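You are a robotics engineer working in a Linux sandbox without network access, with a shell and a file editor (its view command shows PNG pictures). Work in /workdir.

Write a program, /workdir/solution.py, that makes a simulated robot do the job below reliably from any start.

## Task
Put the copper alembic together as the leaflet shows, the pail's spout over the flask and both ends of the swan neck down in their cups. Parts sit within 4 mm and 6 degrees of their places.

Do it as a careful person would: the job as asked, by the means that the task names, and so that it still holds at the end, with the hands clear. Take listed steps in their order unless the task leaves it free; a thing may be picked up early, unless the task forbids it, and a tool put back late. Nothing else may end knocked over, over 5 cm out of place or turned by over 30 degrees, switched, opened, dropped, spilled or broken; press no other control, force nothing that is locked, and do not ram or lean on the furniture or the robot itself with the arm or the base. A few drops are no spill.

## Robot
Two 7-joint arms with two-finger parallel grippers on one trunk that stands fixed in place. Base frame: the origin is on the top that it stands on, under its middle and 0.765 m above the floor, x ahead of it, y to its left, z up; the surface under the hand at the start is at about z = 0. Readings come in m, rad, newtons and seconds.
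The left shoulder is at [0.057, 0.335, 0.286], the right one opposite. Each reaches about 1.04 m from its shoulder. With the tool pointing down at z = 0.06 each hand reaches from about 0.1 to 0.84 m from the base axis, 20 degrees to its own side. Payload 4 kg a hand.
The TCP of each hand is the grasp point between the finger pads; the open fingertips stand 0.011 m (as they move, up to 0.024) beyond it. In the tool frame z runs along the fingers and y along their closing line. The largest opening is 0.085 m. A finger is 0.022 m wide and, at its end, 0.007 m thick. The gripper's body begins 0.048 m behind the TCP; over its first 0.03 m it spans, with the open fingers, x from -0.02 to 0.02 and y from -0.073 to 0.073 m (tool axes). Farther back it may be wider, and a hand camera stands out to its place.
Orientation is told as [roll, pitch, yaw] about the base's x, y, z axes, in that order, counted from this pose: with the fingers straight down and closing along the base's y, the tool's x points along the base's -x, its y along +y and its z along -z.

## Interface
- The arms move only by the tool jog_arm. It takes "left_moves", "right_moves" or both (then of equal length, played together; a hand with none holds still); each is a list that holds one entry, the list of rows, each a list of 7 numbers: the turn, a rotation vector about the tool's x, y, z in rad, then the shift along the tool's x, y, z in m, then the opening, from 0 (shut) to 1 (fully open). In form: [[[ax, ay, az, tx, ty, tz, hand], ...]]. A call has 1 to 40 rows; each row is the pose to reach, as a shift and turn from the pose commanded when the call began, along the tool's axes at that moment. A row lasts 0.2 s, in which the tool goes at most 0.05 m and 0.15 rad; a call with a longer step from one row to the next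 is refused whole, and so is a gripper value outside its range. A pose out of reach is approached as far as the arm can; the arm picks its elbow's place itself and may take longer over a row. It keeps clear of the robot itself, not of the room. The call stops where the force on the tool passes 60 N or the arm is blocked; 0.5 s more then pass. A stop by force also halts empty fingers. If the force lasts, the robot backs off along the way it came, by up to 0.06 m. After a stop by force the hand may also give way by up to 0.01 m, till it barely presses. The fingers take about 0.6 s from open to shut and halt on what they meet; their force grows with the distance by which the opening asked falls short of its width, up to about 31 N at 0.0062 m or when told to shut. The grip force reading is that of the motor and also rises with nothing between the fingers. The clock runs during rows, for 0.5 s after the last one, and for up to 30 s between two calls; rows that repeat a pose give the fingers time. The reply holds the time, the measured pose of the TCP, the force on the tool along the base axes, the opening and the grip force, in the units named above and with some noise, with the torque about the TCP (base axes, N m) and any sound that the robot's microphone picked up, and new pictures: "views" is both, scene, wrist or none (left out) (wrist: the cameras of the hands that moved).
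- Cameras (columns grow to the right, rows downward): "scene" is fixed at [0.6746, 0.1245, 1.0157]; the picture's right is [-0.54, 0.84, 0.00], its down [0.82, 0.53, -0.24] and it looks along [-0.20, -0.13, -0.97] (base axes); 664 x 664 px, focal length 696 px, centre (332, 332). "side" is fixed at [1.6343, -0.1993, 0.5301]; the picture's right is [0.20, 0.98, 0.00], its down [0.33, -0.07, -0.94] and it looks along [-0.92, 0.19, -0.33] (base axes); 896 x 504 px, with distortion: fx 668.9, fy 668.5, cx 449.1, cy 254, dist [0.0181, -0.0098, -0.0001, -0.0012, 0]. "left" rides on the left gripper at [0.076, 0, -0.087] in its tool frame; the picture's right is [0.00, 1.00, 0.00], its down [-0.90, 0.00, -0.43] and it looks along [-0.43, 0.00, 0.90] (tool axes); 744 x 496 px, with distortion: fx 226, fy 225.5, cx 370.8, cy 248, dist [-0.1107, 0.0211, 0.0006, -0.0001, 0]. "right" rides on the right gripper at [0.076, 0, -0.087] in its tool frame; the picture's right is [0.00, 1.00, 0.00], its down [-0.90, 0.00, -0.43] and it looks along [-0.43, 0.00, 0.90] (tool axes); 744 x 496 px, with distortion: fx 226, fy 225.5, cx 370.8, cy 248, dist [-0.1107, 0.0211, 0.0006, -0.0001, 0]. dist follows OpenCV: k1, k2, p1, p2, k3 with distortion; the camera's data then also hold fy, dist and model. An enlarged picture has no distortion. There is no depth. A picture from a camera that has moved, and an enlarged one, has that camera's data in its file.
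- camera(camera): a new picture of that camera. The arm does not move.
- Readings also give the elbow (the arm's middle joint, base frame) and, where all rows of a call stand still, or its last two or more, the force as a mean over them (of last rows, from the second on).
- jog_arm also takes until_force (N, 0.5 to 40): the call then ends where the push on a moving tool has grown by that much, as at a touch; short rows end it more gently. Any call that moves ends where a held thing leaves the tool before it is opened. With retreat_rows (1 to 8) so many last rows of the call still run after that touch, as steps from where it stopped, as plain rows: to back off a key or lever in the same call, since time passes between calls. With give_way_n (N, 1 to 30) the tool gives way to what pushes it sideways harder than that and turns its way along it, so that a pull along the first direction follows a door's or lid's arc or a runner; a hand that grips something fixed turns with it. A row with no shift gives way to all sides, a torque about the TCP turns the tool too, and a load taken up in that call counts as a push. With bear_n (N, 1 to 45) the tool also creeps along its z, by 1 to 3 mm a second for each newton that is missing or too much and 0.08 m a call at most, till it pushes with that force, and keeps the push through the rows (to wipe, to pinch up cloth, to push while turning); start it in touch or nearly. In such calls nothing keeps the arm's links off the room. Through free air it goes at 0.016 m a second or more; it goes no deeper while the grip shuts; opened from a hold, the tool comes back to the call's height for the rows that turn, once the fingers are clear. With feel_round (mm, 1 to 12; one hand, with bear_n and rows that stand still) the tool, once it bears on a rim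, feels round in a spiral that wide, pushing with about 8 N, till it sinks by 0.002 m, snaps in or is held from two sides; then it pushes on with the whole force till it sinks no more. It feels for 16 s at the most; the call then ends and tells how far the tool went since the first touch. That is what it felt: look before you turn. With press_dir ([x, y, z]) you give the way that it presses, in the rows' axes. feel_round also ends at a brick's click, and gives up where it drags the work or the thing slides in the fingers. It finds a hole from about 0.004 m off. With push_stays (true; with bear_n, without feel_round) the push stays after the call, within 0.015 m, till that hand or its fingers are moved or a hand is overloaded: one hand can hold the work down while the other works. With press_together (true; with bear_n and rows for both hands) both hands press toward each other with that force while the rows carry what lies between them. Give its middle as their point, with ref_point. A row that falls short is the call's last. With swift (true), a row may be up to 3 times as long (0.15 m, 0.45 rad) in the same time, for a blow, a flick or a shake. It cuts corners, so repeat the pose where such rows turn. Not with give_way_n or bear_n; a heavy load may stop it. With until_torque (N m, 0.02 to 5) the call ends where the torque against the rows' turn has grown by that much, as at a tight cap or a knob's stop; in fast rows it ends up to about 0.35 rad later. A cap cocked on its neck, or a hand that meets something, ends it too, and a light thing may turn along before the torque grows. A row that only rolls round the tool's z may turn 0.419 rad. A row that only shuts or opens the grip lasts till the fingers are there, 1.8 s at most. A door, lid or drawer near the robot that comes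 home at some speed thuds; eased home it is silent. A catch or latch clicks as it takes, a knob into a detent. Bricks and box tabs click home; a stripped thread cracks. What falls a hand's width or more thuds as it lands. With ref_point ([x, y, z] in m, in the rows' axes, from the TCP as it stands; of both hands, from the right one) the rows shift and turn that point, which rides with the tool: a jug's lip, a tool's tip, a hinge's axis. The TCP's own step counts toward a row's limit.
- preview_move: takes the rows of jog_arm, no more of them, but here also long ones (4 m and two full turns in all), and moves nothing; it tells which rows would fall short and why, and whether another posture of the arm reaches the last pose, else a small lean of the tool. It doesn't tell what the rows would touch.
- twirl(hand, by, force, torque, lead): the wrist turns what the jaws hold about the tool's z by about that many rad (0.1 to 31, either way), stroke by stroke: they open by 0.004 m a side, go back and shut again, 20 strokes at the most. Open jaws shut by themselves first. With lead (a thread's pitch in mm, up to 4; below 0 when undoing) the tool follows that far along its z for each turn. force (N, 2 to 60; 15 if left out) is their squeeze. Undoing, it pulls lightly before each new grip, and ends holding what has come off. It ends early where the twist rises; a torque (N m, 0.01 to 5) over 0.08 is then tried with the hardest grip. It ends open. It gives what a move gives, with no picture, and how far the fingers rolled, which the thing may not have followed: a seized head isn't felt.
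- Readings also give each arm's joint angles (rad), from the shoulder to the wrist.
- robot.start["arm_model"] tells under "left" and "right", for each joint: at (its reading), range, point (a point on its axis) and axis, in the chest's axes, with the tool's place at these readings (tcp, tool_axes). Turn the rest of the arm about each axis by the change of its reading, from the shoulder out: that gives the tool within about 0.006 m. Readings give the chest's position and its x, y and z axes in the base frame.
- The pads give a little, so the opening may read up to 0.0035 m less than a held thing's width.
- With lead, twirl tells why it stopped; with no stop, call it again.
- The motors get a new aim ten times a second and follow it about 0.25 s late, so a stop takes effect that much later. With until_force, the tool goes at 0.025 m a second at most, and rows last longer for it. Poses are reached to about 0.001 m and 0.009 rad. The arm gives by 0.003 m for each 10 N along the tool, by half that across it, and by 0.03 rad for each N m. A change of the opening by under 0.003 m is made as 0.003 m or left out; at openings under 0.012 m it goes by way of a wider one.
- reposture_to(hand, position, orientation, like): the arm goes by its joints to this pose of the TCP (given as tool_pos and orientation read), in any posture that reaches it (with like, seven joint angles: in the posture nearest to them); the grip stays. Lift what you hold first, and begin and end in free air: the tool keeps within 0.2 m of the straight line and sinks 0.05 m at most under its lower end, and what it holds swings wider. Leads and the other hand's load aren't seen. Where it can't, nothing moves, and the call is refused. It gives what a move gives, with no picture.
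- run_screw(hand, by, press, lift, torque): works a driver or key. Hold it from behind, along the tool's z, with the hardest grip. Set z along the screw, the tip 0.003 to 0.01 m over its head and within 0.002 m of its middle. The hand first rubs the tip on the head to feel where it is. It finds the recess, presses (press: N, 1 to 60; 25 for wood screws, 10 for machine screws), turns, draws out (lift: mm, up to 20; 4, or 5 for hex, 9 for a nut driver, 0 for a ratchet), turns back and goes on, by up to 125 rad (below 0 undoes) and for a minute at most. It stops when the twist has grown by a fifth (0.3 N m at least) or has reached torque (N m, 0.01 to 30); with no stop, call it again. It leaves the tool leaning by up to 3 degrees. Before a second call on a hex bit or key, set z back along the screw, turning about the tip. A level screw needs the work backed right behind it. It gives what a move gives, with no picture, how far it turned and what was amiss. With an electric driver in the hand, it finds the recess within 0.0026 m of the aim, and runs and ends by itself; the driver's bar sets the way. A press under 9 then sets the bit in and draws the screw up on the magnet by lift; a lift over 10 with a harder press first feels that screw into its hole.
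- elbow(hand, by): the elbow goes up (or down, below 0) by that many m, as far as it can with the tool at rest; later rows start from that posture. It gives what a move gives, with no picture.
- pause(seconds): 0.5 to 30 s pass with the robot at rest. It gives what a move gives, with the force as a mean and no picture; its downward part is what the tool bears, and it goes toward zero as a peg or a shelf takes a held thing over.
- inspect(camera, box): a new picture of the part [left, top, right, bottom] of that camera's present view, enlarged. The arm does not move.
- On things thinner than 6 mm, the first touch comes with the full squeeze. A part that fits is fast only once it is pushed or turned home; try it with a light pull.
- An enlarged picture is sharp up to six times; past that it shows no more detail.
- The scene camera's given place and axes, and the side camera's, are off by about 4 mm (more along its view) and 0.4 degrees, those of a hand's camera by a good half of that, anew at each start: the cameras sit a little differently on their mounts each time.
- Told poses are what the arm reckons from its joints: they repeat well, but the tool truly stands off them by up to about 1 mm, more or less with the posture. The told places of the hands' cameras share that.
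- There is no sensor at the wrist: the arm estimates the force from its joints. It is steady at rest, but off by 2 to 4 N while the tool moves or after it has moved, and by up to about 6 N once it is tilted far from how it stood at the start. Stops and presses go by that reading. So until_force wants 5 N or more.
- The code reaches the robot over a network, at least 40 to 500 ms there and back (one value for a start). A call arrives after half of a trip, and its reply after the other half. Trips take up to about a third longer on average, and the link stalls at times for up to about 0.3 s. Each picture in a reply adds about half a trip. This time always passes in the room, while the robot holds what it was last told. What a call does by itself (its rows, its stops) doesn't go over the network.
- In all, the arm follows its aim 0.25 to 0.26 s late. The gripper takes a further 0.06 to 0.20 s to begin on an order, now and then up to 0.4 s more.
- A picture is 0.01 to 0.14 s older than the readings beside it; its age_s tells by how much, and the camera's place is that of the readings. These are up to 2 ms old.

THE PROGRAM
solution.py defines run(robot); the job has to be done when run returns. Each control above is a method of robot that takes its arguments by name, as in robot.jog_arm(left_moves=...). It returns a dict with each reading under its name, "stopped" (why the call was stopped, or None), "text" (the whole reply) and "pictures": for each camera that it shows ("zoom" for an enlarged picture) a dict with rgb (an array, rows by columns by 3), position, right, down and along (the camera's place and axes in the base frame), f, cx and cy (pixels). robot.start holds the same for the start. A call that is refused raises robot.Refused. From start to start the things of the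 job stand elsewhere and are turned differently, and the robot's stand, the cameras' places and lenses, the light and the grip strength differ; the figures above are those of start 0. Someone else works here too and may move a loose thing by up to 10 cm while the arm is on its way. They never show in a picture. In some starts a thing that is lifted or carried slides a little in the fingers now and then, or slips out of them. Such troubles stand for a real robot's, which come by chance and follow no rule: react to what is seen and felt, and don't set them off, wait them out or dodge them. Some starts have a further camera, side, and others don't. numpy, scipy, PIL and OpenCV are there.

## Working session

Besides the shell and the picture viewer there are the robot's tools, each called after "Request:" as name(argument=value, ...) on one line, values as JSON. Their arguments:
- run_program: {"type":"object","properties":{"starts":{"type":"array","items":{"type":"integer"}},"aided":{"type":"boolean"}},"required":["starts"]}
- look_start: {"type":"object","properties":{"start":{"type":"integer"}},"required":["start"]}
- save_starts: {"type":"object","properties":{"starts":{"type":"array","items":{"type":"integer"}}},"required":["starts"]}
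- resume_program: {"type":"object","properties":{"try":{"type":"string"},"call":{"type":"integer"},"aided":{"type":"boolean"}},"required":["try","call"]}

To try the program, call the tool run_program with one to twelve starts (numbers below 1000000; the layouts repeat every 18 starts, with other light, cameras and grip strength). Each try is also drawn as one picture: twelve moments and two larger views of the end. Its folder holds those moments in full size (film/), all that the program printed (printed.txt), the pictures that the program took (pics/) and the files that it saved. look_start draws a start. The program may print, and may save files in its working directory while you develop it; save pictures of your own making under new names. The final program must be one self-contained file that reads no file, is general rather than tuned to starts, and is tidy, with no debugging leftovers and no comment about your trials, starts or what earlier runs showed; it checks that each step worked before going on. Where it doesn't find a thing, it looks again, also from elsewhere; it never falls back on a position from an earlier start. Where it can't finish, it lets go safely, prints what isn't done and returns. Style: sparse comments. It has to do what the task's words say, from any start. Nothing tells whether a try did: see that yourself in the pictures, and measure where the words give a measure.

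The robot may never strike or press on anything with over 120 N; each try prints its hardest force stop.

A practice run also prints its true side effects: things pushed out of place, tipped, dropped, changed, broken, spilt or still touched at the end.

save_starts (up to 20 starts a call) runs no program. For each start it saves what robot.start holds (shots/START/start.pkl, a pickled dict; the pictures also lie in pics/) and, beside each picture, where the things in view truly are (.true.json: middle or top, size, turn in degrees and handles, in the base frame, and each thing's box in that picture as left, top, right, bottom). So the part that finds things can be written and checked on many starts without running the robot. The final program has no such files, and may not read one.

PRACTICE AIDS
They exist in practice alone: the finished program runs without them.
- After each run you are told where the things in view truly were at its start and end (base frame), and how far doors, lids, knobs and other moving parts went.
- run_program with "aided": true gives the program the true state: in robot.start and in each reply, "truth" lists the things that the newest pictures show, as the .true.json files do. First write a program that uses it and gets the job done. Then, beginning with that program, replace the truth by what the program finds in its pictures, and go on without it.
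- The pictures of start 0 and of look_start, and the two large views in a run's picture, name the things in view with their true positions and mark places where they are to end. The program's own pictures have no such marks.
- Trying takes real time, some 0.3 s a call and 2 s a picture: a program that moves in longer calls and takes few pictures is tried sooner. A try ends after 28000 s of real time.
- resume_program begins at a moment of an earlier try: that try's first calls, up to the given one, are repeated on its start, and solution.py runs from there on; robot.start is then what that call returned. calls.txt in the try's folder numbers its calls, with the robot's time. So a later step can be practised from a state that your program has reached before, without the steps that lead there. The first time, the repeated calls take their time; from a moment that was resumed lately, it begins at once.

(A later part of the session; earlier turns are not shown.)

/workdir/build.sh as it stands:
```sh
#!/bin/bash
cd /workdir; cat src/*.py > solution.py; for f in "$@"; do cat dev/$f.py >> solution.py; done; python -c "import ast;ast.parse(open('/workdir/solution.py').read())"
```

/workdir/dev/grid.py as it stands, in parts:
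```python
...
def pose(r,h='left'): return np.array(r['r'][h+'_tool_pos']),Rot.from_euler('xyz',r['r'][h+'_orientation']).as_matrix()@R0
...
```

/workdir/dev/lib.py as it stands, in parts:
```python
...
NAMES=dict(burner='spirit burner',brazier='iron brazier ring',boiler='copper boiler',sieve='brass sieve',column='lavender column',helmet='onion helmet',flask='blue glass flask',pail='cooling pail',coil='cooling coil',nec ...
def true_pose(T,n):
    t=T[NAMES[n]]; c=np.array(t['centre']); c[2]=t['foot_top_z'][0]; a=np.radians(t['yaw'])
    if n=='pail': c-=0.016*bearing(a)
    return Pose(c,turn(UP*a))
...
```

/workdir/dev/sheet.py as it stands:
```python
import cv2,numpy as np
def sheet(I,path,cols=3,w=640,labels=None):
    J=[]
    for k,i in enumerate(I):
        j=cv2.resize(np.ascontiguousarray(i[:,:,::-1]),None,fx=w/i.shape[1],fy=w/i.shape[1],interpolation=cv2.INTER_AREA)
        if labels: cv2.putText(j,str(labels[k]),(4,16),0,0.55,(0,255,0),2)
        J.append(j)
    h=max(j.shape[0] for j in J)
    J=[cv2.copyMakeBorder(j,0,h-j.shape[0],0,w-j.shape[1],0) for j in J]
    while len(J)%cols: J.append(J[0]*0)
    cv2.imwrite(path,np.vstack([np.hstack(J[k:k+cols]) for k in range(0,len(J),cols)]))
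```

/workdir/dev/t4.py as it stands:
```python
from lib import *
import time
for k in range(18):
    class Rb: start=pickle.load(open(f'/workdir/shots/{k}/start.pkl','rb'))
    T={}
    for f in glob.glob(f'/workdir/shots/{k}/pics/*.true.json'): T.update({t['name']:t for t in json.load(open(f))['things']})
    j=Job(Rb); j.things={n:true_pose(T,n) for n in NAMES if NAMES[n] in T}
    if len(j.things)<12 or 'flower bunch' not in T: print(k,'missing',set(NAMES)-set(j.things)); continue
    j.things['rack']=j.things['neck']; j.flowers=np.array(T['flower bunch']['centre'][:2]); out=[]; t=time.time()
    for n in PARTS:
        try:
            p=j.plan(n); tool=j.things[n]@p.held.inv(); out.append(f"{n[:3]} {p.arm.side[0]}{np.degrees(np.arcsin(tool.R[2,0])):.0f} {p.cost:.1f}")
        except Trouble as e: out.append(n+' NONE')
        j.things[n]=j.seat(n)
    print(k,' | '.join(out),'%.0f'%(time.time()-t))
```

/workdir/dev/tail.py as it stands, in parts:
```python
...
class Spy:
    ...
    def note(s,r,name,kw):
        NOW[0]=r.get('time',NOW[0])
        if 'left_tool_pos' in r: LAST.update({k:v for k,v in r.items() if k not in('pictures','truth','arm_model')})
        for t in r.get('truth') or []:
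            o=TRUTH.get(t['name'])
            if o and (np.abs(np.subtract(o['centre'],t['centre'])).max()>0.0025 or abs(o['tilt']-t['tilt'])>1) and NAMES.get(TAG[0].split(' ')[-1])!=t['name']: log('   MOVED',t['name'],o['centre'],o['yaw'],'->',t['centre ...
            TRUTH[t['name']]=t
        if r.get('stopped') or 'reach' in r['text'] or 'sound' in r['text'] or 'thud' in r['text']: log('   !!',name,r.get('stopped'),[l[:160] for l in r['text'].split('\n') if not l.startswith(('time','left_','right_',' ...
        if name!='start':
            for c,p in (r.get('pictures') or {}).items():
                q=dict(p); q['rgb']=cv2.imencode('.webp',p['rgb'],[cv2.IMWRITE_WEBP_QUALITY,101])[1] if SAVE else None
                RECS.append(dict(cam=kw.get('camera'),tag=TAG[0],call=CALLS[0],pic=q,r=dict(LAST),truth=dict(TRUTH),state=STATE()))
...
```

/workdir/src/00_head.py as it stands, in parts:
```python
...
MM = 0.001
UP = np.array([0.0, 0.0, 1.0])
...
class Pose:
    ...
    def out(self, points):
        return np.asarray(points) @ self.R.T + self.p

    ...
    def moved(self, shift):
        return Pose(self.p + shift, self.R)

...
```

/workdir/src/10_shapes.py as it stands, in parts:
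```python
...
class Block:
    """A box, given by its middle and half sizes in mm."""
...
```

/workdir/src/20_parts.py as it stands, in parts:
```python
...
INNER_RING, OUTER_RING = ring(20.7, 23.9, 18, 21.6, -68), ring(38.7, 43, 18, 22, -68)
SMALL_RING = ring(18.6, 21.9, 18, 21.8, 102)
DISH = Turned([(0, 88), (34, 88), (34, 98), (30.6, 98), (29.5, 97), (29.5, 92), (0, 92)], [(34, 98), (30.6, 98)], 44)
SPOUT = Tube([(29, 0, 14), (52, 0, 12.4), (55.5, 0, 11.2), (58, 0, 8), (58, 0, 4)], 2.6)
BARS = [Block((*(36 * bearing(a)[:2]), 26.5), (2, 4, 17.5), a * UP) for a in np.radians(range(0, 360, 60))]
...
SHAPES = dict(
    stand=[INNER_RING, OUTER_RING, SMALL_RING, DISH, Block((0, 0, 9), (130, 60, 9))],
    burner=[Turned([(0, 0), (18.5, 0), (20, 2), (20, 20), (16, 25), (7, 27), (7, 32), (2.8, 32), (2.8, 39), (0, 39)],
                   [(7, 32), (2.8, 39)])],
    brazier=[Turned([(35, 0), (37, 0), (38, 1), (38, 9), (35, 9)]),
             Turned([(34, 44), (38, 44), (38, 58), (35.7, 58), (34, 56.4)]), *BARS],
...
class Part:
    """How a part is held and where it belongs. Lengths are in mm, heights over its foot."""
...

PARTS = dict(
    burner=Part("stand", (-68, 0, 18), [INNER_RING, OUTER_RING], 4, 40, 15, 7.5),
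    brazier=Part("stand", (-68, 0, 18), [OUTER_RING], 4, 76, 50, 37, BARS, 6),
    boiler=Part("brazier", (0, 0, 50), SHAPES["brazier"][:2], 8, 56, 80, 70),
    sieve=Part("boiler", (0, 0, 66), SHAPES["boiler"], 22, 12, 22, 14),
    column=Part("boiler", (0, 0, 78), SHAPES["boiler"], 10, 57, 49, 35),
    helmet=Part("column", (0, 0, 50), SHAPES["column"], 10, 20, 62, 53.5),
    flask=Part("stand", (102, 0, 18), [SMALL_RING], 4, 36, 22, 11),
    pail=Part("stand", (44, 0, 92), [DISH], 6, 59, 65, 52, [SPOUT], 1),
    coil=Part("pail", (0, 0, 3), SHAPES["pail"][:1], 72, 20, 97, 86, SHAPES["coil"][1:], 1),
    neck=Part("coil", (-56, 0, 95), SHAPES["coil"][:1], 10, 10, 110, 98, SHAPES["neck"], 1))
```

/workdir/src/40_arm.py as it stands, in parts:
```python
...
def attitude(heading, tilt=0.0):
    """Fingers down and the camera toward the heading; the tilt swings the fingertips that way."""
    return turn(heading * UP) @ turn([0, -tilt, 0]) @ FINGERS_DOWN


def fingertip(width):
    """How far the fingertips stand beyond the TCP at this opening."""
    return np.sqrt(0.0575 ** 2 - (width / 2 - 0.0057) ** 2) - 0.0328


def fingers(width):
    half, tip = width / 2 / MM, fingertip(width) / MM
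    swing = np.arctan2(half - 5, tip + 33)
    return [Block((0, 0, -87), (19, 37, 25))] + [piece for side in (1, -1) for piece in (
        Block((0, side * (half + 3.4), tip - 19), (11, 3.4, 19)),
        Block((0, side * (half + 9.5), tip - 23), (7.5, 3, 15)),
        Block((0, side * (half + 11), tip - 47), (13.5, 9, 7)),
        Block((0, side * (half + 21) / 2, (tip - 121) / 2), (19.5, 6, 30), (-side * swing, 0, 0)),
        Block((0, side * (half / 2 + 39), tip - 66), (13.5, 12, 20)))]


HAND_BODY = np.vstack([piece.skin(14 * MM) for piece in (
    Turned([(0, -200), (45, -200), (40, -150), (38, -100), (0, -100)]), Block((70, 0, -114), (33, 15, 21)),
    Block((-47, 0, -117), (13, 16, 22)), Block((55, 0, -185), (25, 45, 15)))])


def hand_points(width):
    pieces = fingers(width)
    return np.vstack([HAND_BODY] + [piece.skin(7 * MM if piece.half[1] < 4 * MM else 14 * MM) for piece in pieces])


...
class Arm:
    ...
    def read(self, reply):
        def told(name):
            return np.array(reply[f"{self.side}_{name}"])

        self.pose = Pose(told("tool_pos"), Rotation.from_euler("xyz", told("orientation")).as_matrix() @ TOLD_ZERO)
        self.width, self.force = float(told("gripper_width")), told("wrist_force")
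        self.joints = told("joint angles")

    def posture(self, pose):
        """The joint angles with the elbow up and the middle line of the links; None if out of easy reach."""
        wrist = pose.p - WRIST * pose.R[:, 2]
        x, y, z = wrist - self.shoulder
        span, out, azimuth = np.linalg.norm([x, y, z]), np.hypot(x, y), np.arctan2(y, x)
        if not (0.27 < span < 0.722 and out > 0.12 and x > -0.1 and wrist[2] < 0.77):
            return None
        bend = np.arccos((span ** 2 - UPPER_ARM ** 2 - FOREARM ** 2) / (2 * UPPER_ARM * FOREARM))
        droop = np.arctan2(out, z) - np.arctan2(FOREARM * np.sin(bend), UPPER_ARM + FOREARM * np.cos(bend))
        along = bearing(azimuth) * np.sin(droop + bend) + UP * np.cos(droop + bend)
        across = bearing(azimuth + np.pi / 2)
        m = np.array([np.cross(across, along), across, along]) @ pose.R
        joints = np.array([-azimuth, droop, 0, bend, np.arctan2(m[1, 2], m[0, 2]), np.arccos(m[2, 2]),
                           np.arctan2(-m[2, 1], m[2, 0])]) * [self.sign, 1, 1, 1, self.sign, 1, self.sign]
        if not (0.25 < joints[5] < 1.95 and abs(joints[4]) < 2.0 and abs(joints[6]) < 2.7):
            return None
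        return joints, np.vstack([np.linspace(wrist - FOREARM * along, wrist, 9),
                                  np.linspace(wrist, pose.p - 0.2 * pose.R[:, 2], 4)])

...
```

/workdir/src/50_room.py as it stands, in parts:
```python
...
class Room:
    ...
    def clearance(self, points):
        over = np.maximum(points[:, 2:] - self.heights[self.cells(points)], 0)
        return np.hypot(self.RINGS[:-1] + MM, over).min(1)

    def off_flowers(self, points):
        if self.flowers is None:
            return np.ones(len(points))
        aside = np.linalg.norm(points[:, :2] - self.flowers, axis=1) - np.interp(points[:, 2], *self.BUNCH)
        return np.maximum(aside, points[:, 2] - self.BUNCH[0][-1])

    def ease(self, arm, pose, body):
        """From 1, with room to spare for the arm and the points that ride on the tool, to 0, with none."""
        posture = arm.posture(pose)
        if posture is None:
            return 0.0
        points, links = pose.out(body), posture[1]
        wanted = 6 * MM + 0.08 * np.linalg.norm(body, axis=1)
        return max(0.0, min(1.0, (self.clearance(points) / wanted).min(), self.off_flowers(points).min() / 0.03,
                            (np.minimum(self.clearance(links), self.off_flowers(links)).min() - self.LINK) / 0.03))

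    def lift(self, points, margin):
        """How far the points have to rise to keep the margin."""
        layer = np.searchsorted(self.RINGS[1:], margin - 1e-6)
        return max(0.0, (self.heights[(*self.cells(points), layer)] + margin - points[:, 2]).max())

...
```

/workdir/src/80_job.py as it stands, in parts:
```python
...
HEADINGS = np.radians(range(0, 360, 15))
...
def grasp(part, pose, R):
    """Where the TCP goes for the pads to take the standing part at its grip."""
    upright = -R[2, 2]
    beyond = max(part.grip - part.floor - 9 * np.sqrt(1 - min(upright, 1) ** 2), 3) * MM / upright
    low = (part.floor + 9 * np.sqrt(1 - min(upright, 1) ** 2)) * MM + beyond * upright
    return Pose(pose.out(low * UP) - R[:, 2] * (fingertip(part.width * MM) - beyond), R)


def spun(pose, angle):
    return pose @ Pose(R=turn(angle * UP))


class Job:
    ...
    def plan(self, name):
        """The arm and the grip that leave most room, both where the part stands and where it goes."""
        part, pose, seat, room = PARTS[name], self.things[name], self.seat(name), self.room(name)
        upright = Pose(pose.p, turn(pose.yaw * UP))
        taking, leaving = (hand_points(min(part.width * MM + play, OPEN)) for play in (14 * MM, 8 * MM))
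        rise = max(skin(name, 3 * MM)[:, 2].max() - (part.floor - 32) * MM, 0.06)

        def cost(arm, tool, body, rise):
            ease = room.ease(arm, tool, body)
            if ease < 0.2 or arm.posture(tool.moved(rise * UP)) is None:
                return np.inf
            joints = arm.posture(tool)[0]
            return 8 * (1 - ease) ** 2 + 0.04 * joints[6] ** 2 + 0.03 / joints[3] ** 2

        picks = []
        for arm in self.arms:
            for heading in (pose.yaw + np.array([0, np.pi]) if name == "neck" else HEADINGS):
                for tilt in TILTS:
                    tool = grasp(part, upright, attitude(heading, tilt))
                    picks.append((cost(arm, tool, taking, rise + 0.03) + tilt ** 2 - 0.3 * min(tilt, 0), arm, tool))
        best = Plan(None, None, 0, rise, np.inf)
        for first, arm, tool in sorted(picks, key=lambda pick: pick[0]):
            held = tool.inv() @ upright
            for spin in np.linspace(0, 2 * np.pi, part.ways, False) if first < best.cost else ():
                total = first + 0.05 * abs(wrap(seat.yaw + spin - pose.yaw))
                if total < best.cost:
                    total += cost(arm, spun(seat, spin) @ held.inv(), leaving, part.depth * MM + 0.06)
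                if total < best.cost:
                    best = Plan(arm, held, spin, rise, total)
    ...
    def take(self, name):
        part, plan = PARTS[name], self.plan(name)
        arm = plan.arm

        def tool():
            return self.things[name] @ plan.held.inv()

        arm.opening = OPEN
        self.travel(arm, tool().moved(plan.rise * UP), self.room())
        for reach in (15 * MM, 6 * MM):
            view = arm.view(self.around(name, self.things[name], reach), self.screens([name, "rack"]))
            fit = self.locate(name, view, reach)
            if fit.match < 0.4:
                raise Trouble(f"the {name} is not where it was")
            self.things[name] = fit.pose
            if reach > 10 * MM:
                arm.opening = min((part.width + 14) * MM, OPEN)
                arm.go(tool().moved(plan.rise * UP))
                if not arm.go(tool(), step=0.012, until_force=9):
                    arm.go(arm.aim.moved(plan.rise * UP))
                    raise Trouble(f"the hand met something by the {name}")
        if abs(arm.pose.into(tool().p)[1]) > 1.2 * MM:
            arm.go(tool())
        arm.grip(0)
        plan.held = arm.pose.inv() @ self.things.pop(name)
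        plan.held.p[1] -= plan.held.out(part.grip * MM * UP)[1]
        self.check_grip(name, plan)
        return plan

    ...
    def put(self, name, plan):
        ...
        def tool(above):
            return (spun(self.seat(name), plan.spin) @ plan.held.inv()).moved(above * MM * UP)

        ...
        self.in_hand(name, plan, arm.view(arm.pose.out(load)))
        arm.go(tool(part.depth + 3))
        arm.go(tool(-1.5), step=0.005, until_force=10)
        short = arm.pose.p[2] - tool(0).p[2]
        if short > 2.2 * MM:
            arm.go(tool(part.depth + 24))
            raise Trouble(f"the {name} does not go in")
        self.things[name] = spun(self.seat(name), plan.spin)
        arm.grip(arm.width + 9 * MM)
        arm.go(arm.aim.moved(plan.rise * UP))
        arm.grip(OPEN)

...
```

```bash
cd /workdir && python - <<'E'
s=open('/workdir/src/50_room.py').read()
a=s.index("    def ease("); b=s.index("    def lift(")
s=s[:a]+'''    def strain(self, arm, pose, body):
        """How hard a pose is on the arm and how little room it leaves around the points that ride on the tool."""
        posture = arm.posture(pose)
        if posture is None:
            return np.inf
        points, (joints, links) = pose.out(body), posture
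        wanted = 4 * MM + 0.1 * np.linalg.norm(body, axis=1)
        room = np.r_[np.minimum(self.clearance(points) / wanted, self.off_flowers(points) / 0.03),
                     (np.minimum(self.clearance(links), self.off_flowers(links)) - self.LINK) / 0.03]
        if room.min() < 0.2:
            return np.inf
        lack = np.maximum(1 - room, 0) ** 2
        return 4 * lack.max() + 0.3 * lack.sum() + 0.04 * joints[6] ** 2 + 0.03 / joints[3] ** 2

'''+s[b:]
open('/workdir/src/50_room.py','w').write(s)
s=open('/workdir/src/80_job.py').read()
a=s.index("        def cost(arm"); b=s.index("        picks = []")
s=s[:a]+'''        def cost(arm, tool, body, rise):
            return room.strain(arm, tool, body) if arm.posture(tool.moved(rise * UP)) else np.inf

'''+s[b:]
a=s.index("    upright = -R[2, 2]"); b=s.index("def spun(")
s=s[:a]+'''    tips = max(part.grip - 7, part.floor + 8.5 * np.hypot(*R[:2, 2])) * MM
    return Pose(pose.out((tips - 6 * MM * R[2, 2]) * UP) - R[:, 2] * (fingertip(part.width * MM) - 6 * MM), R)


'''+s[b:]
s=s.replace("for play in (14 * MM, 8 * MM))","for play in (12 * MM, 7 * MM))").replace("(part.floor - 32) * MM, 0.06)","(part.grip - 40) * MM, 0.06)").replace("(part.width + 14)","(part.width + 12)").replace("arm.width + 9 * MM","arm.width + 7 * MM")
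s=s.replace("+ tilt ** 2 - 0.3 * min(tilt, 0), arm, tool))","+ tilt ** 2 - 0.3 * min(tilt, 0)\n                                  - 0.5 * arm.sign * pose.p[1], arm, tool))")
open('/workdir/src/80_job.py','w').write(s)
s=open('/workdir/src/20_parts.py').read()
a=s.index("PARTS = dict(")
s=s[:a]+'''PARTS = dict(
    burner=Part("stand", (-68, 0, 18), [INNER_RING, OUTER_RING], 4, 40, 16, 8),
    brazier=Part("stand", (-68, 0, 18), [OUTER_RING], 4, 76, 47, 30, BARS, 6),
    boiler=Part("brazier", (0, 0, 50), SHAPES["brazier"][:2], 8, 56, 78, 69),
    sieve=Part("boiler", (0, 0, 66), SHAPES["boiler"], 22, 12, 24, 8),
    column=Part("boiler", (0, 0, 78), SHAPES["boiler"], 10, 57, 45, 20),
    helmet=Part("column", (0, 0, 50), SHAPES["column"], 10, 20, 61, 52),
    flask=Part("stand", (102, 0, 18), [SMALL_RING], 4, 36, 21, 9),
    pail=Part("stand", (44, 0, 92), [DISH], 6, 59, 61, 30, [SPOUT], 1),
    coil=Part("pail", (0, 0, 3), SHAPES["pail"][:1], 72, 20, 96, 80, SHAPES["coil"][1:], 1),
    neck=Part("coil", (-56, 0, 95), SHAPES["coil"][:1], 10, 10, 106, 90, SHAPES["neck"], 1))


'''
open('/workdir/src/20_parts.py','w').write(s)
E
cd dev; python t4.py
```

```text
0 bur r20 1.0 | bra l0 0.0 | boi r10 -0.0 | sie l0 1.0 | col r-10 0.1 | hel r0 -0.0 | fla l10 0.3 | pai l0 -0.1 | coi l0 -0.0 | nec l0 -0.0 3
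1 burner NONE | bra r20 0.2 | boi r10 -0.0 | sie r0 1.0 | col r-10 0.1 | hel r0 -0.1 | fla l10 -0.0 | pai l0 0.1 | coi l0 0.1 | nec l10 0.0 3
2 bur r10 0.6 | bra l10 0.1 | boi r10 0.0 | sie r0 0.9 | col r-10 0.1 | hel r0 -0.0 | fla l10 0.1 | pai l0 -0.1 | coi l-10 0.2 | nec l0 -0.0 3
3 bur r20 1.0 | bra l10 0.0 | boi r10 0.0 | sie r0 1.0 | col r-10 0.1 | hel r0 -0.0 | fla l10 0.3 | pai l0 0.2 | coi l0 0.1 | nec l0 -0.0 3
4 burner NONE | bra l30 0.4 | boi r20 0.1 | sie r10 1.5 | col r-10 0.2 | hel r0 -0.0 | fla l10 0.1 | pai l0 0.0 | coi l0 0.1 | nec l10 0.0 2
5 bur l10 0.6 | bra l30 0.4 | boi r20 0.1 | sie l10 1.4 | col r20 0.2 | hel r0 -0.0 | fla l0 0.1 | pai l0 0.1 | coi l0 -0.0 | nec l0 -0.0 2
6 bur r10 0.6 | bra r20 0.2 | boi r20 0.1 | sie r20 2.1 | col r0 0.0 | hel r0 -0.1 | fla l10 -0.0 | pai l0 -0.0 | coi l0 0.1 | nec l0 0.0 2
7 bur r10 0.5 | bra l20 0.2 | boi r20 0.1 | sie l0 1.0 | col r10 0.0 | hel r0 -0.0 | fla r10 0.4 | pai l0 -0.0 | coi l0 -0.1 | nec l0 -0.1 3
8 bur r0 0.1 | bra l30 0.4 | boi r20 0.1 | sie r10 1.5 | col r20 0.1 | hel r0 -0.0 | fla l10 0.2 | pai l0 -0.1 | coi l0 -0.1 | nec l10 0.0 2
9 bur l0 0.1 | bra r10 0.1 | boi r10 -0.0 | sie r0 0.9 | col l10 0.1 | hel r0 -0.0 | fla l10 0.2 | pai l0 0.2 | coi l0 -0.1 | nec l0 -0.0 3
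10 bur l0 0.2 | bra l30 0.4 | boi r20 0.1 | sie r30 2.6 | col r10 0.0 | hel r0 -0.0 | fla l10 0.4 | pai l0 -0.0 | coi l0 0.1 | nec l0 -0.0 2
11 bur l0 0.1 | bra l50 1.2 | boi r20 0.2 | sie l0 1.0 | col r20 0.2 | hel r0 0.0 | fla r10 0.5 | pai l0 -0.1 | coi l0 -0.0 | nec l0 -0.1 3
12 bur l30 1.5 | bra l0 0.0 | boi r20 0.2 | sie l10 1.5 | col r20 0.3 | hel r0 0.0 | fla l10 0.2 | pai l0 -0.2 | coi l0 0.1 | nec l0 -0.1 2
13 missing {'leaflet'}
14 burner NONE | bra r0 0.1 | boi r10 -0.0 | sie l0 1.1 | col r-10 0.1 | hel r0 -0.1 | fla l10 0.2 | pai l0 -0.0 | coi l0 0.2 | nec l10 0.0 3
15 bur r0 0.1 | bra l10 0.1 | boi r10 -0.0 | sie r0 0.9 | col r-10 0.1 | hel r0 -0.1 | fla l10 0.2 | pai l0 -0.1 | coi l0 0.3 | nec l0 0.0 3
16 bur l10 0.5 | bra r30 0.5 | boi r20 0.1 | sie r0 1.0 | col r-10 0.2 | hel r0 -0.0 | fla l10 0.1 | pai l0 -0.0 | coi l0 0.0 | nec l0 -0.0 3
17 bur r20 1.0 | bra r10 0.1 | boi r10 -0.0 | sie l0 1.0 | col r-10 0.1 | hel r0 -0.0 | fla l10 0.0 | pai l0 -0.1 | coi l0 0.2 | nec l0 -0.0 3
```

```bash
cd /workdir/dev && cat > t5.py <<'E'
from lib import *
def load(k):
    class Rb: start=pickle.load(open(f'/workdir/shots/{k}/start.pkl','rb'))
    T={}
    for f in glob.glob(f'/workdir/shots/{k}/pics/*.true.json'): T.update({t['name']:t for t in json.load(open(f))['things']})
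    j=Job(Rb); j.things={n:true_pose(T,n) for n in NAMES if NAMES[n] in T}
    j.things['rack']=j.things['neck']; j.flowers=np.array(T['flower bunch']['centre'][:2]); return j
if __name__=='__main__':
  for k in (1,4,14):
    j=load(k); print(k,{n:np.round(p.p[:2]*1e3).tolist() for n,p in j.things.items() if n in('burner','brazier','boiler','sieve','column','helmet')})
    part=PARTS['burner']; room=j.room('burner'); body=hand_points(0.052); res=[]
    for arm in j.arms:
        for h in HEADINGS:
            for t in np.radians(range(0,56,5)):
                tool=grasp(part,j.things['burner'],attitude(h,t))
                if arm.posture(tool) is None: continue
                c=room.clearance(tool.out(body)); r=c/(4*MM+0.1*np.linalg.norm(body,axis=1)); i=r.argmin()
                res.append((round(r[i],2),arm.side,round(np.degrees(h)),round(np.degrees(t)),np.round(body[i]*1e3).tolist(),arm.posture(tool.moved(0.1*UP)) is not None))
    for r in sorted(res,key=lambda r:-r[0])[:6]: print('   ',r)
E
python t5.py
```

```text
1 {'burner': [867.0, -150.0], 'brazier': [787.0, -74.0], 'boiler': [786.0, -214.0], 'sieve': [686.0, -16.0], 'column': [720.0, -298.0], 'helmet': [643.0, -199.0]}
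    (np.float64(0.64), 'right', 0, 20, [-14.0, 64.0, -25.0], False)
    (np.float64(0.45), 'right', 15, 20, [-14.0, -64.0, -25.0], False)
    (np.float64(0.41), 'right', 0, 25, [-14.0, 64.0, -25.0], True)
    (np.float64(0.34), 'right', 45, 25, [-60.0, 16.0, -95.0], False)
    (np.float64(0.27), 'right', 30, 25, [-14.0, -64.0, -25.0], True)
    (np.float64(0.2), 'right', 30, 30, [-60.0, -16.0, -95.0], True)
4 {'burner': [902.0, -115.0], 'brazier': [823.0, -39.0], 'boiler': [821.0, -179.0], 'sieve': [705.0, 37.0], 'column': [739.0, -251.0], 'helmet': [678.0, -163.0]}
    (np.float64(0.09), 'right', 30, 30, [-14.0, -64.0, -25.0], False)
    (np.float64(0.08), 'left', 345, 50, [-14.0, 64.0, -65.0], True)
    (np.float64(0.08), 'right', 0, 30, [-14.0, 64.0, -65.0], False)
    (np.float64(0.08), 'right', 0, 35, [-14.0, 52.0, -65.0], True)
    (np.float64(0.08), 'right', 345, 35, [0.0, 64.0, -65.0], True)
    (np.float64(0.08), 'right', 345, 40, [-14.0, 52.0, -65.0], True)
14 {'burner': [867.0, -150.0], 'brazier': [622.0, -43.0], 'boiler': [786.0, -214.0], 'sieve': [701.0, 46.0], 'column': [703.0, -286.0], 'helmet': [643.0, -199.0]}
    (np.float64(0.93), 'left', 300, 55, [14.0, 64.0, -25.0], True)
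    (np.float64(0.86), 'right', 15, 20, [-60.0, 16.0, -95.0], False)
    (np.float64(0.64), 'right', 0, 20, [-14.0, 64.0, -25.0], False)
    (np.float64(0.41), 'right', 0, 25, [-14.0, 64.0, -25.0], True)
    (np.float64(0.38), 'right', 30, 25, [-60.0, -16.0, -95.0], True)
    (np.float64(0.34), 'right', 15, 25, [-60.0, 16.0, -95.0], True)
```

```bash
cd /workdir && python - <<'E'
s=open('/workdir/src/40_arm.py').read()
a=s.index("def fingers("); b=s.index("HAND_BODY")
s=s[:a]+'''def fingers(width):
    def link(side, start, end, broad, thick):
        (y, z), (dy, dz) = np.add(start, end) / 2, np.subtract(end, start)
        return Block((0, side * y, z), (broad, thick, np.hypot(dy, dz) / 2), (-side * np.arctan2(dy, dz), 0, 0))

    half, tip = width / 2 / MM, fingertip(width) / MM
    return [Block((0, 0, -87), (19, 37, 25))] + [link(side, *shape) for side in (1, -1) for shape in (
        ((half + 3.4, tip - 38), (half + 3.4, tip), 11, 3.4),
        ((half + 10, tip - 40), (half + 9, tip - 8), 7.5, 3),
        ((half + 2, tip - 45), (half + 26, tip - 51), 13.5, 6),
        ((13, -77), (half + 8, tip - 46), 19.5, 6),
        ((58 + 0.12 * half, -68 - 0.53 * half), (half + 25, tip - 46), 13.5, 6.5))]


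'''+s[b:]
s=s.replace("span < 0.722","span < 0.728")
open('/workdir/src/40_arm.py','w').write(s)
E
sed -i 's/taking, rise + 0.03)/taking, rise + 0.01)/' src/80_job.py; cd dev; python t4.py | cut -c1-75 | sed -n '1,5p;15p'; cd ..; ./build.sh tail aid
```

```text
0 bur r20 1.0 | bra l0 0.0 | boi r10 -0.0 | sie l0 1.0 | col r-10 0.1 | hel
1 bur r20 1.3 | bra r20 0.2 | boi r10 -0.0 | sie r0 1.0 | col r-10 0.1 | he
2 bur r10 0.5 | bra l10 0.1 | boi r10 0.0 | sie r0 0.9 | col r-10 0.1 | hel
3 bur r20 1.0 | bra l10 0.0 | boi r10 0.0 | sie r0 0.9 | col r-10 0.1 | hel
4 burner NONE | bra r20 0.4 | boi r20 0.1 | sie l0 1.0 | col r-10 0.2 | hel
14 bur r20 1.0 | bra r0 0.1 | boi r10 -0.0 | sie l0 1.1 | col r-10 0.1 | he
```

Request:
run_program(starts=[9], aided=true)

```text
start 9: the program ran to its end; ended at 90 s after 47 calls; force stops 0; side effects: none; picture: runs/008_start9/film.png
truly, at the start (base frame, m): alembic stand middle [0.44, -0.04, 0.049], turned 135.0 degrees; spirit burner middle [0.597, 0.011, 0.02], turned 145.0 degrees; onion helmet middle [0.608, -0.163, 0.042], turned 134.0 degrees; iron brazier ring middle [0.752, -0.039, 0.037], turned 134.0 degrees; lavender column middle [0.685, 0.046, 0.03], turned 78.0 degrees; copper boiler middle [0.729, -0.21, 0.052], turned 122.0 degrees; swan neck middle [0.274, 0.141, 0.075], turned 134.0 degrees; brass sieve middle [0.68, -0.094, 0.023], turned 134.0 degrees; cooling coil middle [0.363, 0.164, 0.061], turned 134.0 degrees; cooling pail middle [0.476, 0.288, 0.046], turned 8.0 degrees; blue glass flask middle [0.309, 0.281, 0.036], turned 11.0 degrees; alembic leaflet middle [0.264, -0.227, 0.133], turned 123.0 degrees; alembic part tray middle [0.344, 0.249, 0.043], turned 134.0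 degrees; flower bunch middle [0.57, -0.456, 0.254], turned 45.0 degrees; flower jug middle [0.598, -0.458, 0.101], turned -5.0 degrees; alembic part tray middle [0.725, -0.148, 0.007], turned 134.0 degrees
truly, at the end (base frame, m): alembic stand middle [0.44, -0.04, 0.049], turned 135.0 degrees; spirit burner middle [0.488, -0.087, 0.038], turned 150.0 degrees; onion helmet middle [0.608, -0.163, 0.042], turned 134.0 degrees; iron brazier ring middle [0.752, -0.039, 0.037], turned 134.0 degrees; lavender column middle [0.685, 0.046, 0.03], turned 78.0 degrees; copper boiler middle [0.729, -0.21, 0.052], turned 122.0 degrees; swan neck middle [0.274, 0.141, 0.075], turned 134.0 degrees; brass sieve middle [0.68, -0.094, 0.023], turned 134.0 degrees; cooling coil middle [0.363, 0.164, 0.061], turned 134.0 degrees; cooling pail middle [0.476, 0.288, 0.046], turned 8.0 degrees; blue glass flask middle [0.309, 0.281, 0.036], turned 11.0 degrees; alembic part tray middle [0.725, -0.148, 0.007], turned 134.0 degrees; olive press base middle [0.562, 0.003, -0.119], turned 135.0 degrees; alembic part tray middle [0.344, 0.249, 0.043], turned 134.0 degrees; giftbox right inner wall middle [0.634, -0.052, -0.319], turned to 0.0 degrees (shut 90.0, open 0.0); giftbox right wall top middle [0.617, -0.069, -0.319], turned to 0.0 degrees (shut 90.0, open 0.0)
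truly, parts that move: giftbox right inner wall turns from 90 (shut) to 0 (open) degrees: 0 at the start, 0 to 0 on the way, 0 at the end; giftbox right wall top turns from 90 (shut) to 0 (open) degrees: 0 at the start, 0 to 0 on the way, 0 at the end
EXC t['name']: log('   MOVED',t['name'],o['centre'],o['yaw'],'->',t['centre'],t['yaw'],t['tilt'])
                                                                               ~^^^^^^^^
KeyError: 'tilt'
```

```bash
cd /workdir && cat runs/008_start9/log.txt | cut -c1-220 | head -40; python - <<'E'
s=open('/workdir/dev/tail.py').read()
s=s.replace("            o=TRUTH.get(t['name'])\n","            if t['name'] not in NAMES.values() and not t['name'].startswith('flower'): continue\n            o=TRUTH.get(t['name'])\n")
open('/workdir/dev/tail.py','w').write(s)
E
./build.sh tail aid
```

```text
[0 0s]    MOVED alembic part tray [0.344, 0.249, 0.043] 134.0 -> [0.725, -0.148, 0.007] 134.0 0
[1 1s]    MOVED alembic part tray [0.725, -0.148, 0.007] 134.0 -> [0.344, 0.249, 0.043] 134.0 0
[1 1s]    MOVED alembic part tray [0.344, 0.249, 0.043] 134.0 -> [0.725, -0.148, 0.007] 134.0 0
[2 4s]    MOVED alembic part tray [0.725, -0.148, 0.007] 134.0 -> [0.344, 0.249, 0.043] 134.0 0
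[2 4s]    MOVED alembic part tray [0.344, 0.249, 0.043] 134.0 -> [0.725, -0.148, 0.007] 134.0 0
[3 8s]    MOVED alembic part tray [0.725, -0.148, 0.007] 134.0 -> [0.344, 0.249, 0.043] 134.0 0
[3 8s]    MOVED alembic part tray [0.344, 0.249, 0.043] 134.0 -> [0.725, -0.148, 0.007] 134.0 0
[4 10s]    MOVED alembic part tray [0.725, -0.148, 0.007] 134.0 -> [0.344, 0.249, 0.043] 134.0 0
[4 10s]    MOVED alembic part tray [0.344, 0.249, 0.043] 134.0 -> [0.725, -0.148, 0.007] 134.0 0
[5 18s]    MOVED alembic part tray [0.725, -0.148, 0.007] 134.0 -> [0.344, 0.249, 0.043] 134.0 0
[5 18s]    MOVED alembic part tray [0.344, 0.249, 0.043] 134.0 -> [0.725, -0.148, 0.007] 134.0 0
[5 18s]   straighten left [-2.4, 0.3, -2.64, 1.87, 0.14, 1.54, -0.26] -> [0.07, -0.27, -0.01, 1.88, -0.0, 1.54, -0.09]
[6 18s]    MOVED alembic part tray [0.725, -0.148, 0.007] 134.0 -> [0.344, 0.249, 0.043] 134.0 0
[6 18s]    MOVED alembic part tray [0.344, 0.249, 0.043] 134.0 -> [0.725, -0.148, 0.007] 134.0 0
[6 18s] calib left m1.00 s1.00 [2.1 1.2 1. ] [ 2.2 -0.7 -0.4]
[7 20s]    MOVED alembic part tray [0.725, -0.148, 0.007] 134.0 -> [0.344, 0.249, 0.043] 134.0 0
[11 31s]   straighten right [-0.71, -0.32, -0.5, 1.87, -0.16, 1.56, 0.23] -> [0.08, -0.27, -0.01, 1.88, -0.0, 1.53, -0.09]
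[12 31s] calib right m0.99 s1.00 [-1.7 -1.7 -1.4] [ 0.1 -1.3  0.3]
[22 43s]    MOVED alembic part tray [0.344, 0.249, 0.043] 134.0 -> [0.725, -0.148, 0.007] 134.0 0
[24 43s] PLAN burner left [597.  11.  32.] head -30->-25 tilt 0 cost 0.14 cpu 0.4
[25 47s]    MOVED alembic part tray [0.725, -0.148, 0.007] 134.0 -> [0.344, 0.249, 0.043] 134.0 0
[26 47s]    MOVED alembic part tray [0.344, 0.249, 0.043] 134.0 -> [0.725, -0.148, 0.007] 134.0 0
[26 47s]    MOVED alembic part tray [0.725, -0.148, 0.007] 134.0 -> [0.344, 0.249, 0.043] 134.0 0
[26 47s]   locate burner m0.98 s1.00 vs truth [-0.4  0.4 -0. ] yaw 0
[27 49s]    MOVED alembic part tray [0.344, 0.249, 0.043] 134.0 -> [0.725, -0.148, 0.007] 134.0 0
[27 49s]    MOVED alembic part tray [0.725, -0.148, 0.007] 134.0 -> [0.344, 0.249, 0.043] 134.0 0
[28 52s]    MOVED alembic part tray [0.344, 0.249, 0.043] 134.0 -> [0.725, -0.148, 0.007] 134.0 0
[28 52s]    MOVED alembic part tray [0.725, -0.148, 0.007] 134.0 -> [0.344, 0.249, 0.043] 134.0 0
[28 52s]   guarded True err [-0.5  1.  -1.1] F [ 0.4 -0.1 -1.2]
[29 52s]    MOVED alembic part tray [0.344, 0.249, 0.043] 134.0 -> [0.725, -0.148, 0.007] 134.0 0
[29 52s]    MOVED alembic part tray [0.725, -0.148, 0.007] 134.0 -> [0.344, 0.249, 0.043] 134.0 0
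[29 52s]   locate burner m0.96 s1.00 vs truth [-0.6 -0.   0. ] yaw 0
[30 54s]    MOVED alembic part tray [0.344, 0.249, 0.043] 134.0 -> [0.725, -0.148, 0.007] 134.0 0
[30 54s]    MOVED alembic part tray [0.725, -0.148, 0.007] 134.0 -> [0.344, 0.249, 0.043] 134.0 0
[31 59s]    MOVED alembic part tray [0.344, 0.249, 0.043] 134.0 -> [0.725, -0.148, 0.007] 134.0 0
[31 59s]    MOVED alembic part tray [0.725, -0.148, 0.007] 134.0 -> [0.344, 0.249, 0.043] 134.0 0
[32 59s]    MOVED alembic part tray [0.344, 0.249, 0.043] 134.0 -> [0.725, -0.148, 0.007] 134.0 0
[32 59s]    MOVED alembic part tray [0.725, -0.148, 0.007] 134.0 -> [0.344, 0.249, 0.043] 134.0 0
[32 59s]   hand m0.85 s1.00 shift [ 0.   0.  -0.1] turn [ 0.   0.1 -0. ] w 39.6
[32 59s]   socket stand m0.77 s1.00 shift [-0.3  0.6  0. ] vs truth [-0.3  0.6  0. ] yaw -0
```

Request:
run_program(starts=[9], aided=true)

```text
start 9: the program ran to its end; ended at 291 s after 156 calls; force stops 0; side effects: none; picture: runs/009_start9/film.png
truly, at the start (base frame, m): alembic stand middle [0.44, -0.04, 0.049], turned 135.0 degrees; spirit burner middle [0.597, 0.011, 0.02], turned 145.0 degrees; onion helmet middle [0.608, -0.163, 0.042], turned 134.0 degrees; iron brazier ring middle [0.752, -0.039, 0.037], turned 134.0 degrees; lavender column middle [0.685, 0.046, 0.03], turned 78.0 degrees; copper boiler middle [0.729, -0.21, 0.052], turned 122.0 degrees; swan neck middle [0.274, 0.141, 0.075], turned 134.0 degrees; brass sieve middle [0.68, -0.094, 0.023], turned 134.0 degrees; cooling coil middle [0.363, 0.164, 0.061], turned 134.0 degrees; cooling pail middle [0.476, 0.288, 0.046], turned 8.0 degrees; blue glass flask middle [0.309, 0.281, 0.036], turned 11.0 degrees; alembic leaflet middle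 [0.264, -0.227, 0.133], turned 123.0 degrees; alembic part tray middle [0.344, 0.249, 0.043], turned 134.0 degrees; flower bunch middle [0.57, -0.456, 0.254], turned 45.0 degrees; flower jug middle [0.598, -0.458, 0.101], turned -5.0 degrees; alembic part tray middle [0.725, -0.148, 0.007], turned 134.0 degrees
truly, at the end (base frame, m): alembic stand middle [0.44, -0.04, 0.049], turned 135.0 degrees; spirit burner middle [0.488, -0.087, 0.038], turned 150.0 degrees; onion helmet middle [0.49, -0.087, 0.229], turned 137.0 degrees; iron brazier ring middle [0.489, -0.088, 0.047], turned 135.0 degrees; lavender column middle [0.49, -0.087, 0.175], turned 75.0 degrees; copper boiler middle [0.49, -0.088, 0.111], turned 135.0 degrees; swan neck middle [0.274, 0.141, 0.075], turned 134.0 degrees; brass sieve middle [0.49, -0.088, 0.148], turned 135.0 degrees; cooling coil middle [0.363, 0.164, 0.061], turned 134.0 degrees; cooling pail middle [0.454, 0.243, 0.046], turned 27.0 degrees; blue glass flask middle [0.367, 0.032, 0.046], turned 60.0 degrees; alembic part tray middle [0.344, 0.249, 0.043], turned 134.0 degrees; alembic leaflet middle [0.264, -0.227, 0.133], turned 123.0 degrees; flower bunch middle [0.57, -0.456, 0.254], turned 45.0 degrees; olive press base middle [0.562, 0.003, -0.119], turned 135.0 degrees
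truly, parts that move: giftbox right inner wall turns from 90 (shut) to 0 (open) degrees: 0 at the start, 0 to 0 on the way, 0 at the end; giftbox right wall top turns from 90 (shut) to 0 (open) degrees: 0 at the start, 0 to 0 on the way, 0 at the end; giftbox right front ear turns from 90 (shut) to 0 (open) degrees: 0 at the start, 0 to 0 on the way, 0 at the end
EXC ^^^^^^^^^^^^^^^^^^^^^^^^^^^^^^^^^^^^^
  File "solution.py", line 750, in follow
    raise Trouble(f"the {arm.side} arm was stopped on its way")
<run_path>.Trouble: the left arm was stopped on its way
```

```bash
cd /workdir && cut -c1-200 runs/009_start9/log.txt | head -110
```

```text
[5 18s]   straighten left [-2.4, 0.3, -2.64, 1.87, 0.14, 1.54, -0.26] -> [0.07, -0.27, -0.01, 1.88, -0.0, 1.54, -0.09]
[6 18s] calib left m1.00 s1.00 [2.1 1.2 1. ] [ 2.2 -0.7 -0.4]
[11 31s]   straighten right [-0.71, -0.32, -0.51, 1.86, -0.15, 1.56, 0.22] -> [0.09, -0.27, -0.0, 1.88, -0.0, 1.53, -0.09]
[12 31s] calib right m0.99 s1.00 [-1.7 -1.7 -1.4] [ 0.1 -1.2  0.3]
[24 42s] PLAN burner left [597.  11.  32.] head -30->-25 tilt 0 cost 0.14 cpu 0.4
[26 47s]   locate burner m0.98 s1.00 vs truth [-0.8  0.2  0. ] yaw -0
[28 52s]   guarded True err [-0.4  0.9 -0.8] F [ 0.3  0.2 -0.6]
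[29 52s]   locate burner m0.97 s1.00 vs truth [-0.6 -0.1  0. ] yaw -0
[32 59s]   hand m0.83 s1.00 shift [ 0.2 -0.  -0.2] turn [ 0.  0. -0.] w 39.6
[32 59s]   socket stand m0.80 s1.00 shift [-0.3  0.5  0. ] vs truth [-0.3  0.5  0. ] yaw 0
[35 63s]   hand m0.92 s1.00 shift [ 0.2  0.  -0.4] turn [ 0.   0.1 -0. ] w 39.6
[37 66s]   guarded True err [-0.4  0.3  2.2] F [ 0.5 -0.2  3.2]
[41 72s]   seated burner m0.96 s1.00 off [-0.1  0.7  0.6] lean 0.2 vs truth [-0.3  0.2  0.6] yaw 0 [0.018, 0.057]
[41 72s] PLAN brazier right [750. -39.  63.] head -0->1 tilt 10 cost 0.14 cpu 0.1
[44 85s]   locate brazier m0.60 s1.00 vs truth [-0.   0.3 -0. ] yaw 0
[46 90s]   guarded True err [ 0.8 -0.5  0.1] F [ 1.  -0.9  0.1]
[47 90s]   locate brazier m0.62 s1.00 vs truth [-0.2  0.3 -0. ] yaw 0
[50 98s]   hand m0.67 s1.00 shift [-0.2  0.   0.7] turn [ 0.  -0.3 -0. ] w 75.9
[50 98s]   socket stand m0.73 s1.00 shift [ 0.3 -0.1  0. ] vs truth [-0.   0.5  0. ] yaw 0
[53 102s]   hand m0.72 s1.00 shift [ 0.1 -0.  -0.1] turn [ 0.   0.1 -0. ] w 75.9
[55 105s]   guarded True err [ 0.9 -0.5  1.3] F [-0.3 -0.5  2.8]
[59 109s]   seated brazier m0.68 s1.00 off [ 0.8 -0.2 -0.1] lean 0.1 vs truth [-0.1  0.2 -0.1] yaw -0 [0.018, 0.076]
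[59 109s] PLAN boiler right [ 727. -210.   99.] head -0->13 tilt 10 cost -0.02 cpu 0.1
[61 113s]   locate boiler m0.78 s1.00 vs truth [ 0.2 -0.   0. ] yaw -0
[63 118s]   guarded True err [ 0.2 -0.8 -0.1] F [ 0.7 -0.1 -0.7]
[64 118s]   locate boiler m0.79 s0.96 vs truth [ 0.  -0.3 -0. ] yaw 0
[67 126s]   hand m0.90 s0.94 shift [ 0.   0.  -0.4] turn [-0. -0. -0.] w 56.1
[67 126s]   socket brazier m0.70 s1.00 shift [ 0.8 -0.1 -0. ] vs truth [-0.1  0.3  0. ] yaw 0
[70 129s]   hand m0.96 s0.94 shift [ 0.1 -0.  -0.1] turn [0.  0.1 0. ] w 56.1
[72 132s]   guarded True err [ 0.9 -0.1  0.6] F [0.5 0.3 0.1]
[76 137s]   seated boiler m0.91 s1.00 off [ 0.8  0.3 -0.9] lean 0.2 vs truth [-0.3  0.6  0.1] yaw -1 [0.067, 0.155]
[76 137s] PLAN sieve right [680. -94.  50.] head 0->1 tilt 0 cost 0.87 cpu 1.3
[78 142s]   locate sieve m0.87 s1.00 vs truth [-0.3  0.3  0. ] yaw -0
[80 148s]   guarded True err [ 0.3 -0.5 -0.3] F [1.4 0.3 0.4]
[81 148s]   locate sieve m0.89 s0.87 vs truth [0.1 0.3 0. ] yaw -0
[84 154s]   hand m0.79 s0.83 shift [ 0.1 -0.  -0.4] turn [ 0.   0.3 -0. ] w 12.1
[84 154s]   socket boiler m0.79 s1.00 shift [ 1.2 -0.2 -0. ] vs truth [0.1 0.1 1. ] yaw -1
[87 158s]   hand m0.89 s0.83 shift [ 0.1 -0.  -0.2] turn [-0. -0.  0.] w 12.1
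[89 161s]   guarded True err [ 0.3 -0.2  1.1] F [0.5 0.  3.1]
[93 167s]   seated sieve m0.94 s0.78 off [ 0.2 -0.3  0.1] lean 0.4 vs truth [ 0.3 -0.2  1.1] yaw -0 [0.133, 0.162]
[93 167s] PLAN column left [683.  47.  58.] head -30->-33 tilt 10 cost 0.06 cpu 0.2
[96 178s]   locate column m0.84 s1.00 vs truth [-0.2 -0.3 -0. ] yaw 0
[98 184s]   guarded True err [-0.7  0.6 -0.2] F [ 0.   0.6 -0.8]
[99 184s]   locate column m0.84 s1.00 vs truth [-0.2 -0.7  0. ] yaw -0
[102 191s]   hand m0.80 s0.98 shift [-0.1  0.1 -0.1] turn [ 0.1 -0.1  0. ] w 56.8
[102 191s]   socket boiler m0.59 s0.99 shift [-0.6  0.2 -0. ] vs truth [-0.5  0.3  1. ] yaw -1
[105 194s]   hand m0.89 s0.98 shift [ 0.  -0.  -0.1] turn [0.1 0.1 0. ] w 56.8
[107 198s]   guarded True err [-0.5  0.6  0.8] F [ 0.  -0.9  1.1]
[111 202s]   seated column m0.89 s1.00 off [-0.2  1.2 -1. ] lean 0.4 vs truth [0.3 0.4 0. ] yaw -0 [0.145, 0.205]
[111 202s] PLAN helmet right [ 608. -163.   87.] head 30->31 tilt 0 cost -0.05 cpu 0.2
[113 210s]   straighten left [0.52, -0.3, 0.27, 1.89, 0.08, 1.54, -0.25] -> [0.09, -0.27, -0.0, 1.88, -0.0, 1.53, -0.09]
[115 216s]   locate helmet m0.81 s1.00 vs truth [-0.3  0.1 -0. ] yaw 0
[117 221s]   guarded True err [ 0.5 -0.7 -0.7] F [ 0.8 -0.1 -0.6]
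[118 221s]   locate helmet m0.65 s0.90 vs truth [-0.4 -0.  -0. ] yaw 0
[121 228s]   hand m0.75 s0.89 shift [-0.1 -0.  -0. ] turn [-0.  -0.1 -0. ] w 19.1
[121 228s]   socket column m0.53 s1.00 shift [-0.4  0.7 -0. ] vs truth [ 0.1 -0.   1. ] yaw 0
[124 231s]   hand m0.80 s0.88 shift [-0.2 -0.   0.3] turn [0.  0.1 0. ] w 19.1
[126 234s]   guarded True err [ 0.7 -0.4  0.2] F [1.4 0.2 0.5]
[130 239s]   seated helmet m0.89 s0.96 off [ 0.8 -0.3 -1. ] lean 0.3 vs truth [-0.1 -0.3  0. ] yaw -2 [0.195, 0.263]
[130 239s] PLAN flask left [310. 284.  45.] head -105->-56 tilt 10 cost 0.18 cpu 0.3
[133 250s]   locate flask m0.96 s1.00 vs truth [ 0.1 -0.6  0. ] yaw -0
[135 256s]   guarded True err [-0.2  0.6  0.1] F [-0.2 -0.1 -0.6]
[136 256s]   locate flask m0.90 s1.00 vs truth [-0.2 -0.3  0. ] yaw -0
[139 265s]   straighten left [0.95, 0.47, 0.33, 2.18, -0.54, 0.39, 0.8] -> [0.69, 0.46, -0.01, 2.18, -0.13, 0.34, 0.39]
[140 265s]   hand m0.83 s1.00 shift [ 0.3  0.  -0.2] turn [0.2 0.2 0. ] w 36.1
[140 265s]   socket stand m0.82 s1.00 shift [-0.3 -0.1 -0. ] vs truth [-0.3  0.3  0. ] yaw 0
[143 269s]   hand m0.67 s1.00 shift [ 0.  -0.  -0.1] turn [ 0. -0.  0.] w 36.1
[145 272s]   guarded True err [-0.1 -0.9  1.9] F [-1.7  1.   4.5]
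[149 277s]   seated flask m0.93 s0.85 off [-0.1 -0.3  0.3] lean 0.2 vs truth [0.5 0.1 0.3] yaw 0 [0.018, 0.074]
[149 277s] PLAN pail left [460. 286.  82.] head -90->37 tilt 0 cost 0.15 cpu 0.2
[151 282s]   locate pail m0.79 s1.00 vs truth [-0.4 -0.2  0. ] yaw 0
[153 286s]   guarded True err [-0.2 -1.1  0.1] F [-0.6  0.5 -0.3]
[154 286s]   locate pail m0.78 s1.00 vs truth [-0.7 -0.5  0. ] yaw 0
[156 291s]    !! jog_arm stopped in row 11 (left hand): the held thing left the tool; the commanded pose is now the measured one ["left joints allow a turn about the tool's z of: [3.491, -5.061]", 'st
[156 291s] ^^^^^^
  File "solution.py", line 928, in run
    Job(robot).assemble()
    ~~~~~~~~~~~~~~~~~~~^^
  File "solution.py", line 920, in assemble
    self.put(name, plan)
    ~~~~~~~~^^^^^^^^^^^^
  File "solution.py", line 974, in g
    try: r=f(self,*a,**k)
           ~^^^^^^^^^^^^^
  File "solution.py", line 876, in put
    self.travel(arm, self.lookout(name, plan, tool(part.depth + 24), room, load), room, load)
    ~~~~~~~~~~~^^^^^^^^^^^^^^^^^^^^^^^^^^^^^^^^^^^^^^^^^^^^^^^^^^^^^^^^^^^^^^^^^^^^^^^^^^^^^^
  File "solution.py", line 745, in travel
    self.follow(arm, goal, room, np.vstack([hand_points(max(arm.width, arm.opening)), load]))
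    ~~~~~~~~~~~^^^^^^^^^^^^^^^^^^^^^^^^^^^^^^^^^^^^^^^^^^^^^^^^^^^^^^^^^^^^^^^^^^^^^^^^^^^^^^
  File "solution.py", line 750, in follow
    raise Trouble(f"the {arm.side} arm was stopped on its way")
<run_path>.Trouble: the left arm was stopped on its way

[156 291s] END real 409 ['burner', 'brazier', 'boiler', 'sieve', 'column', 'helmet', 'flask']
```

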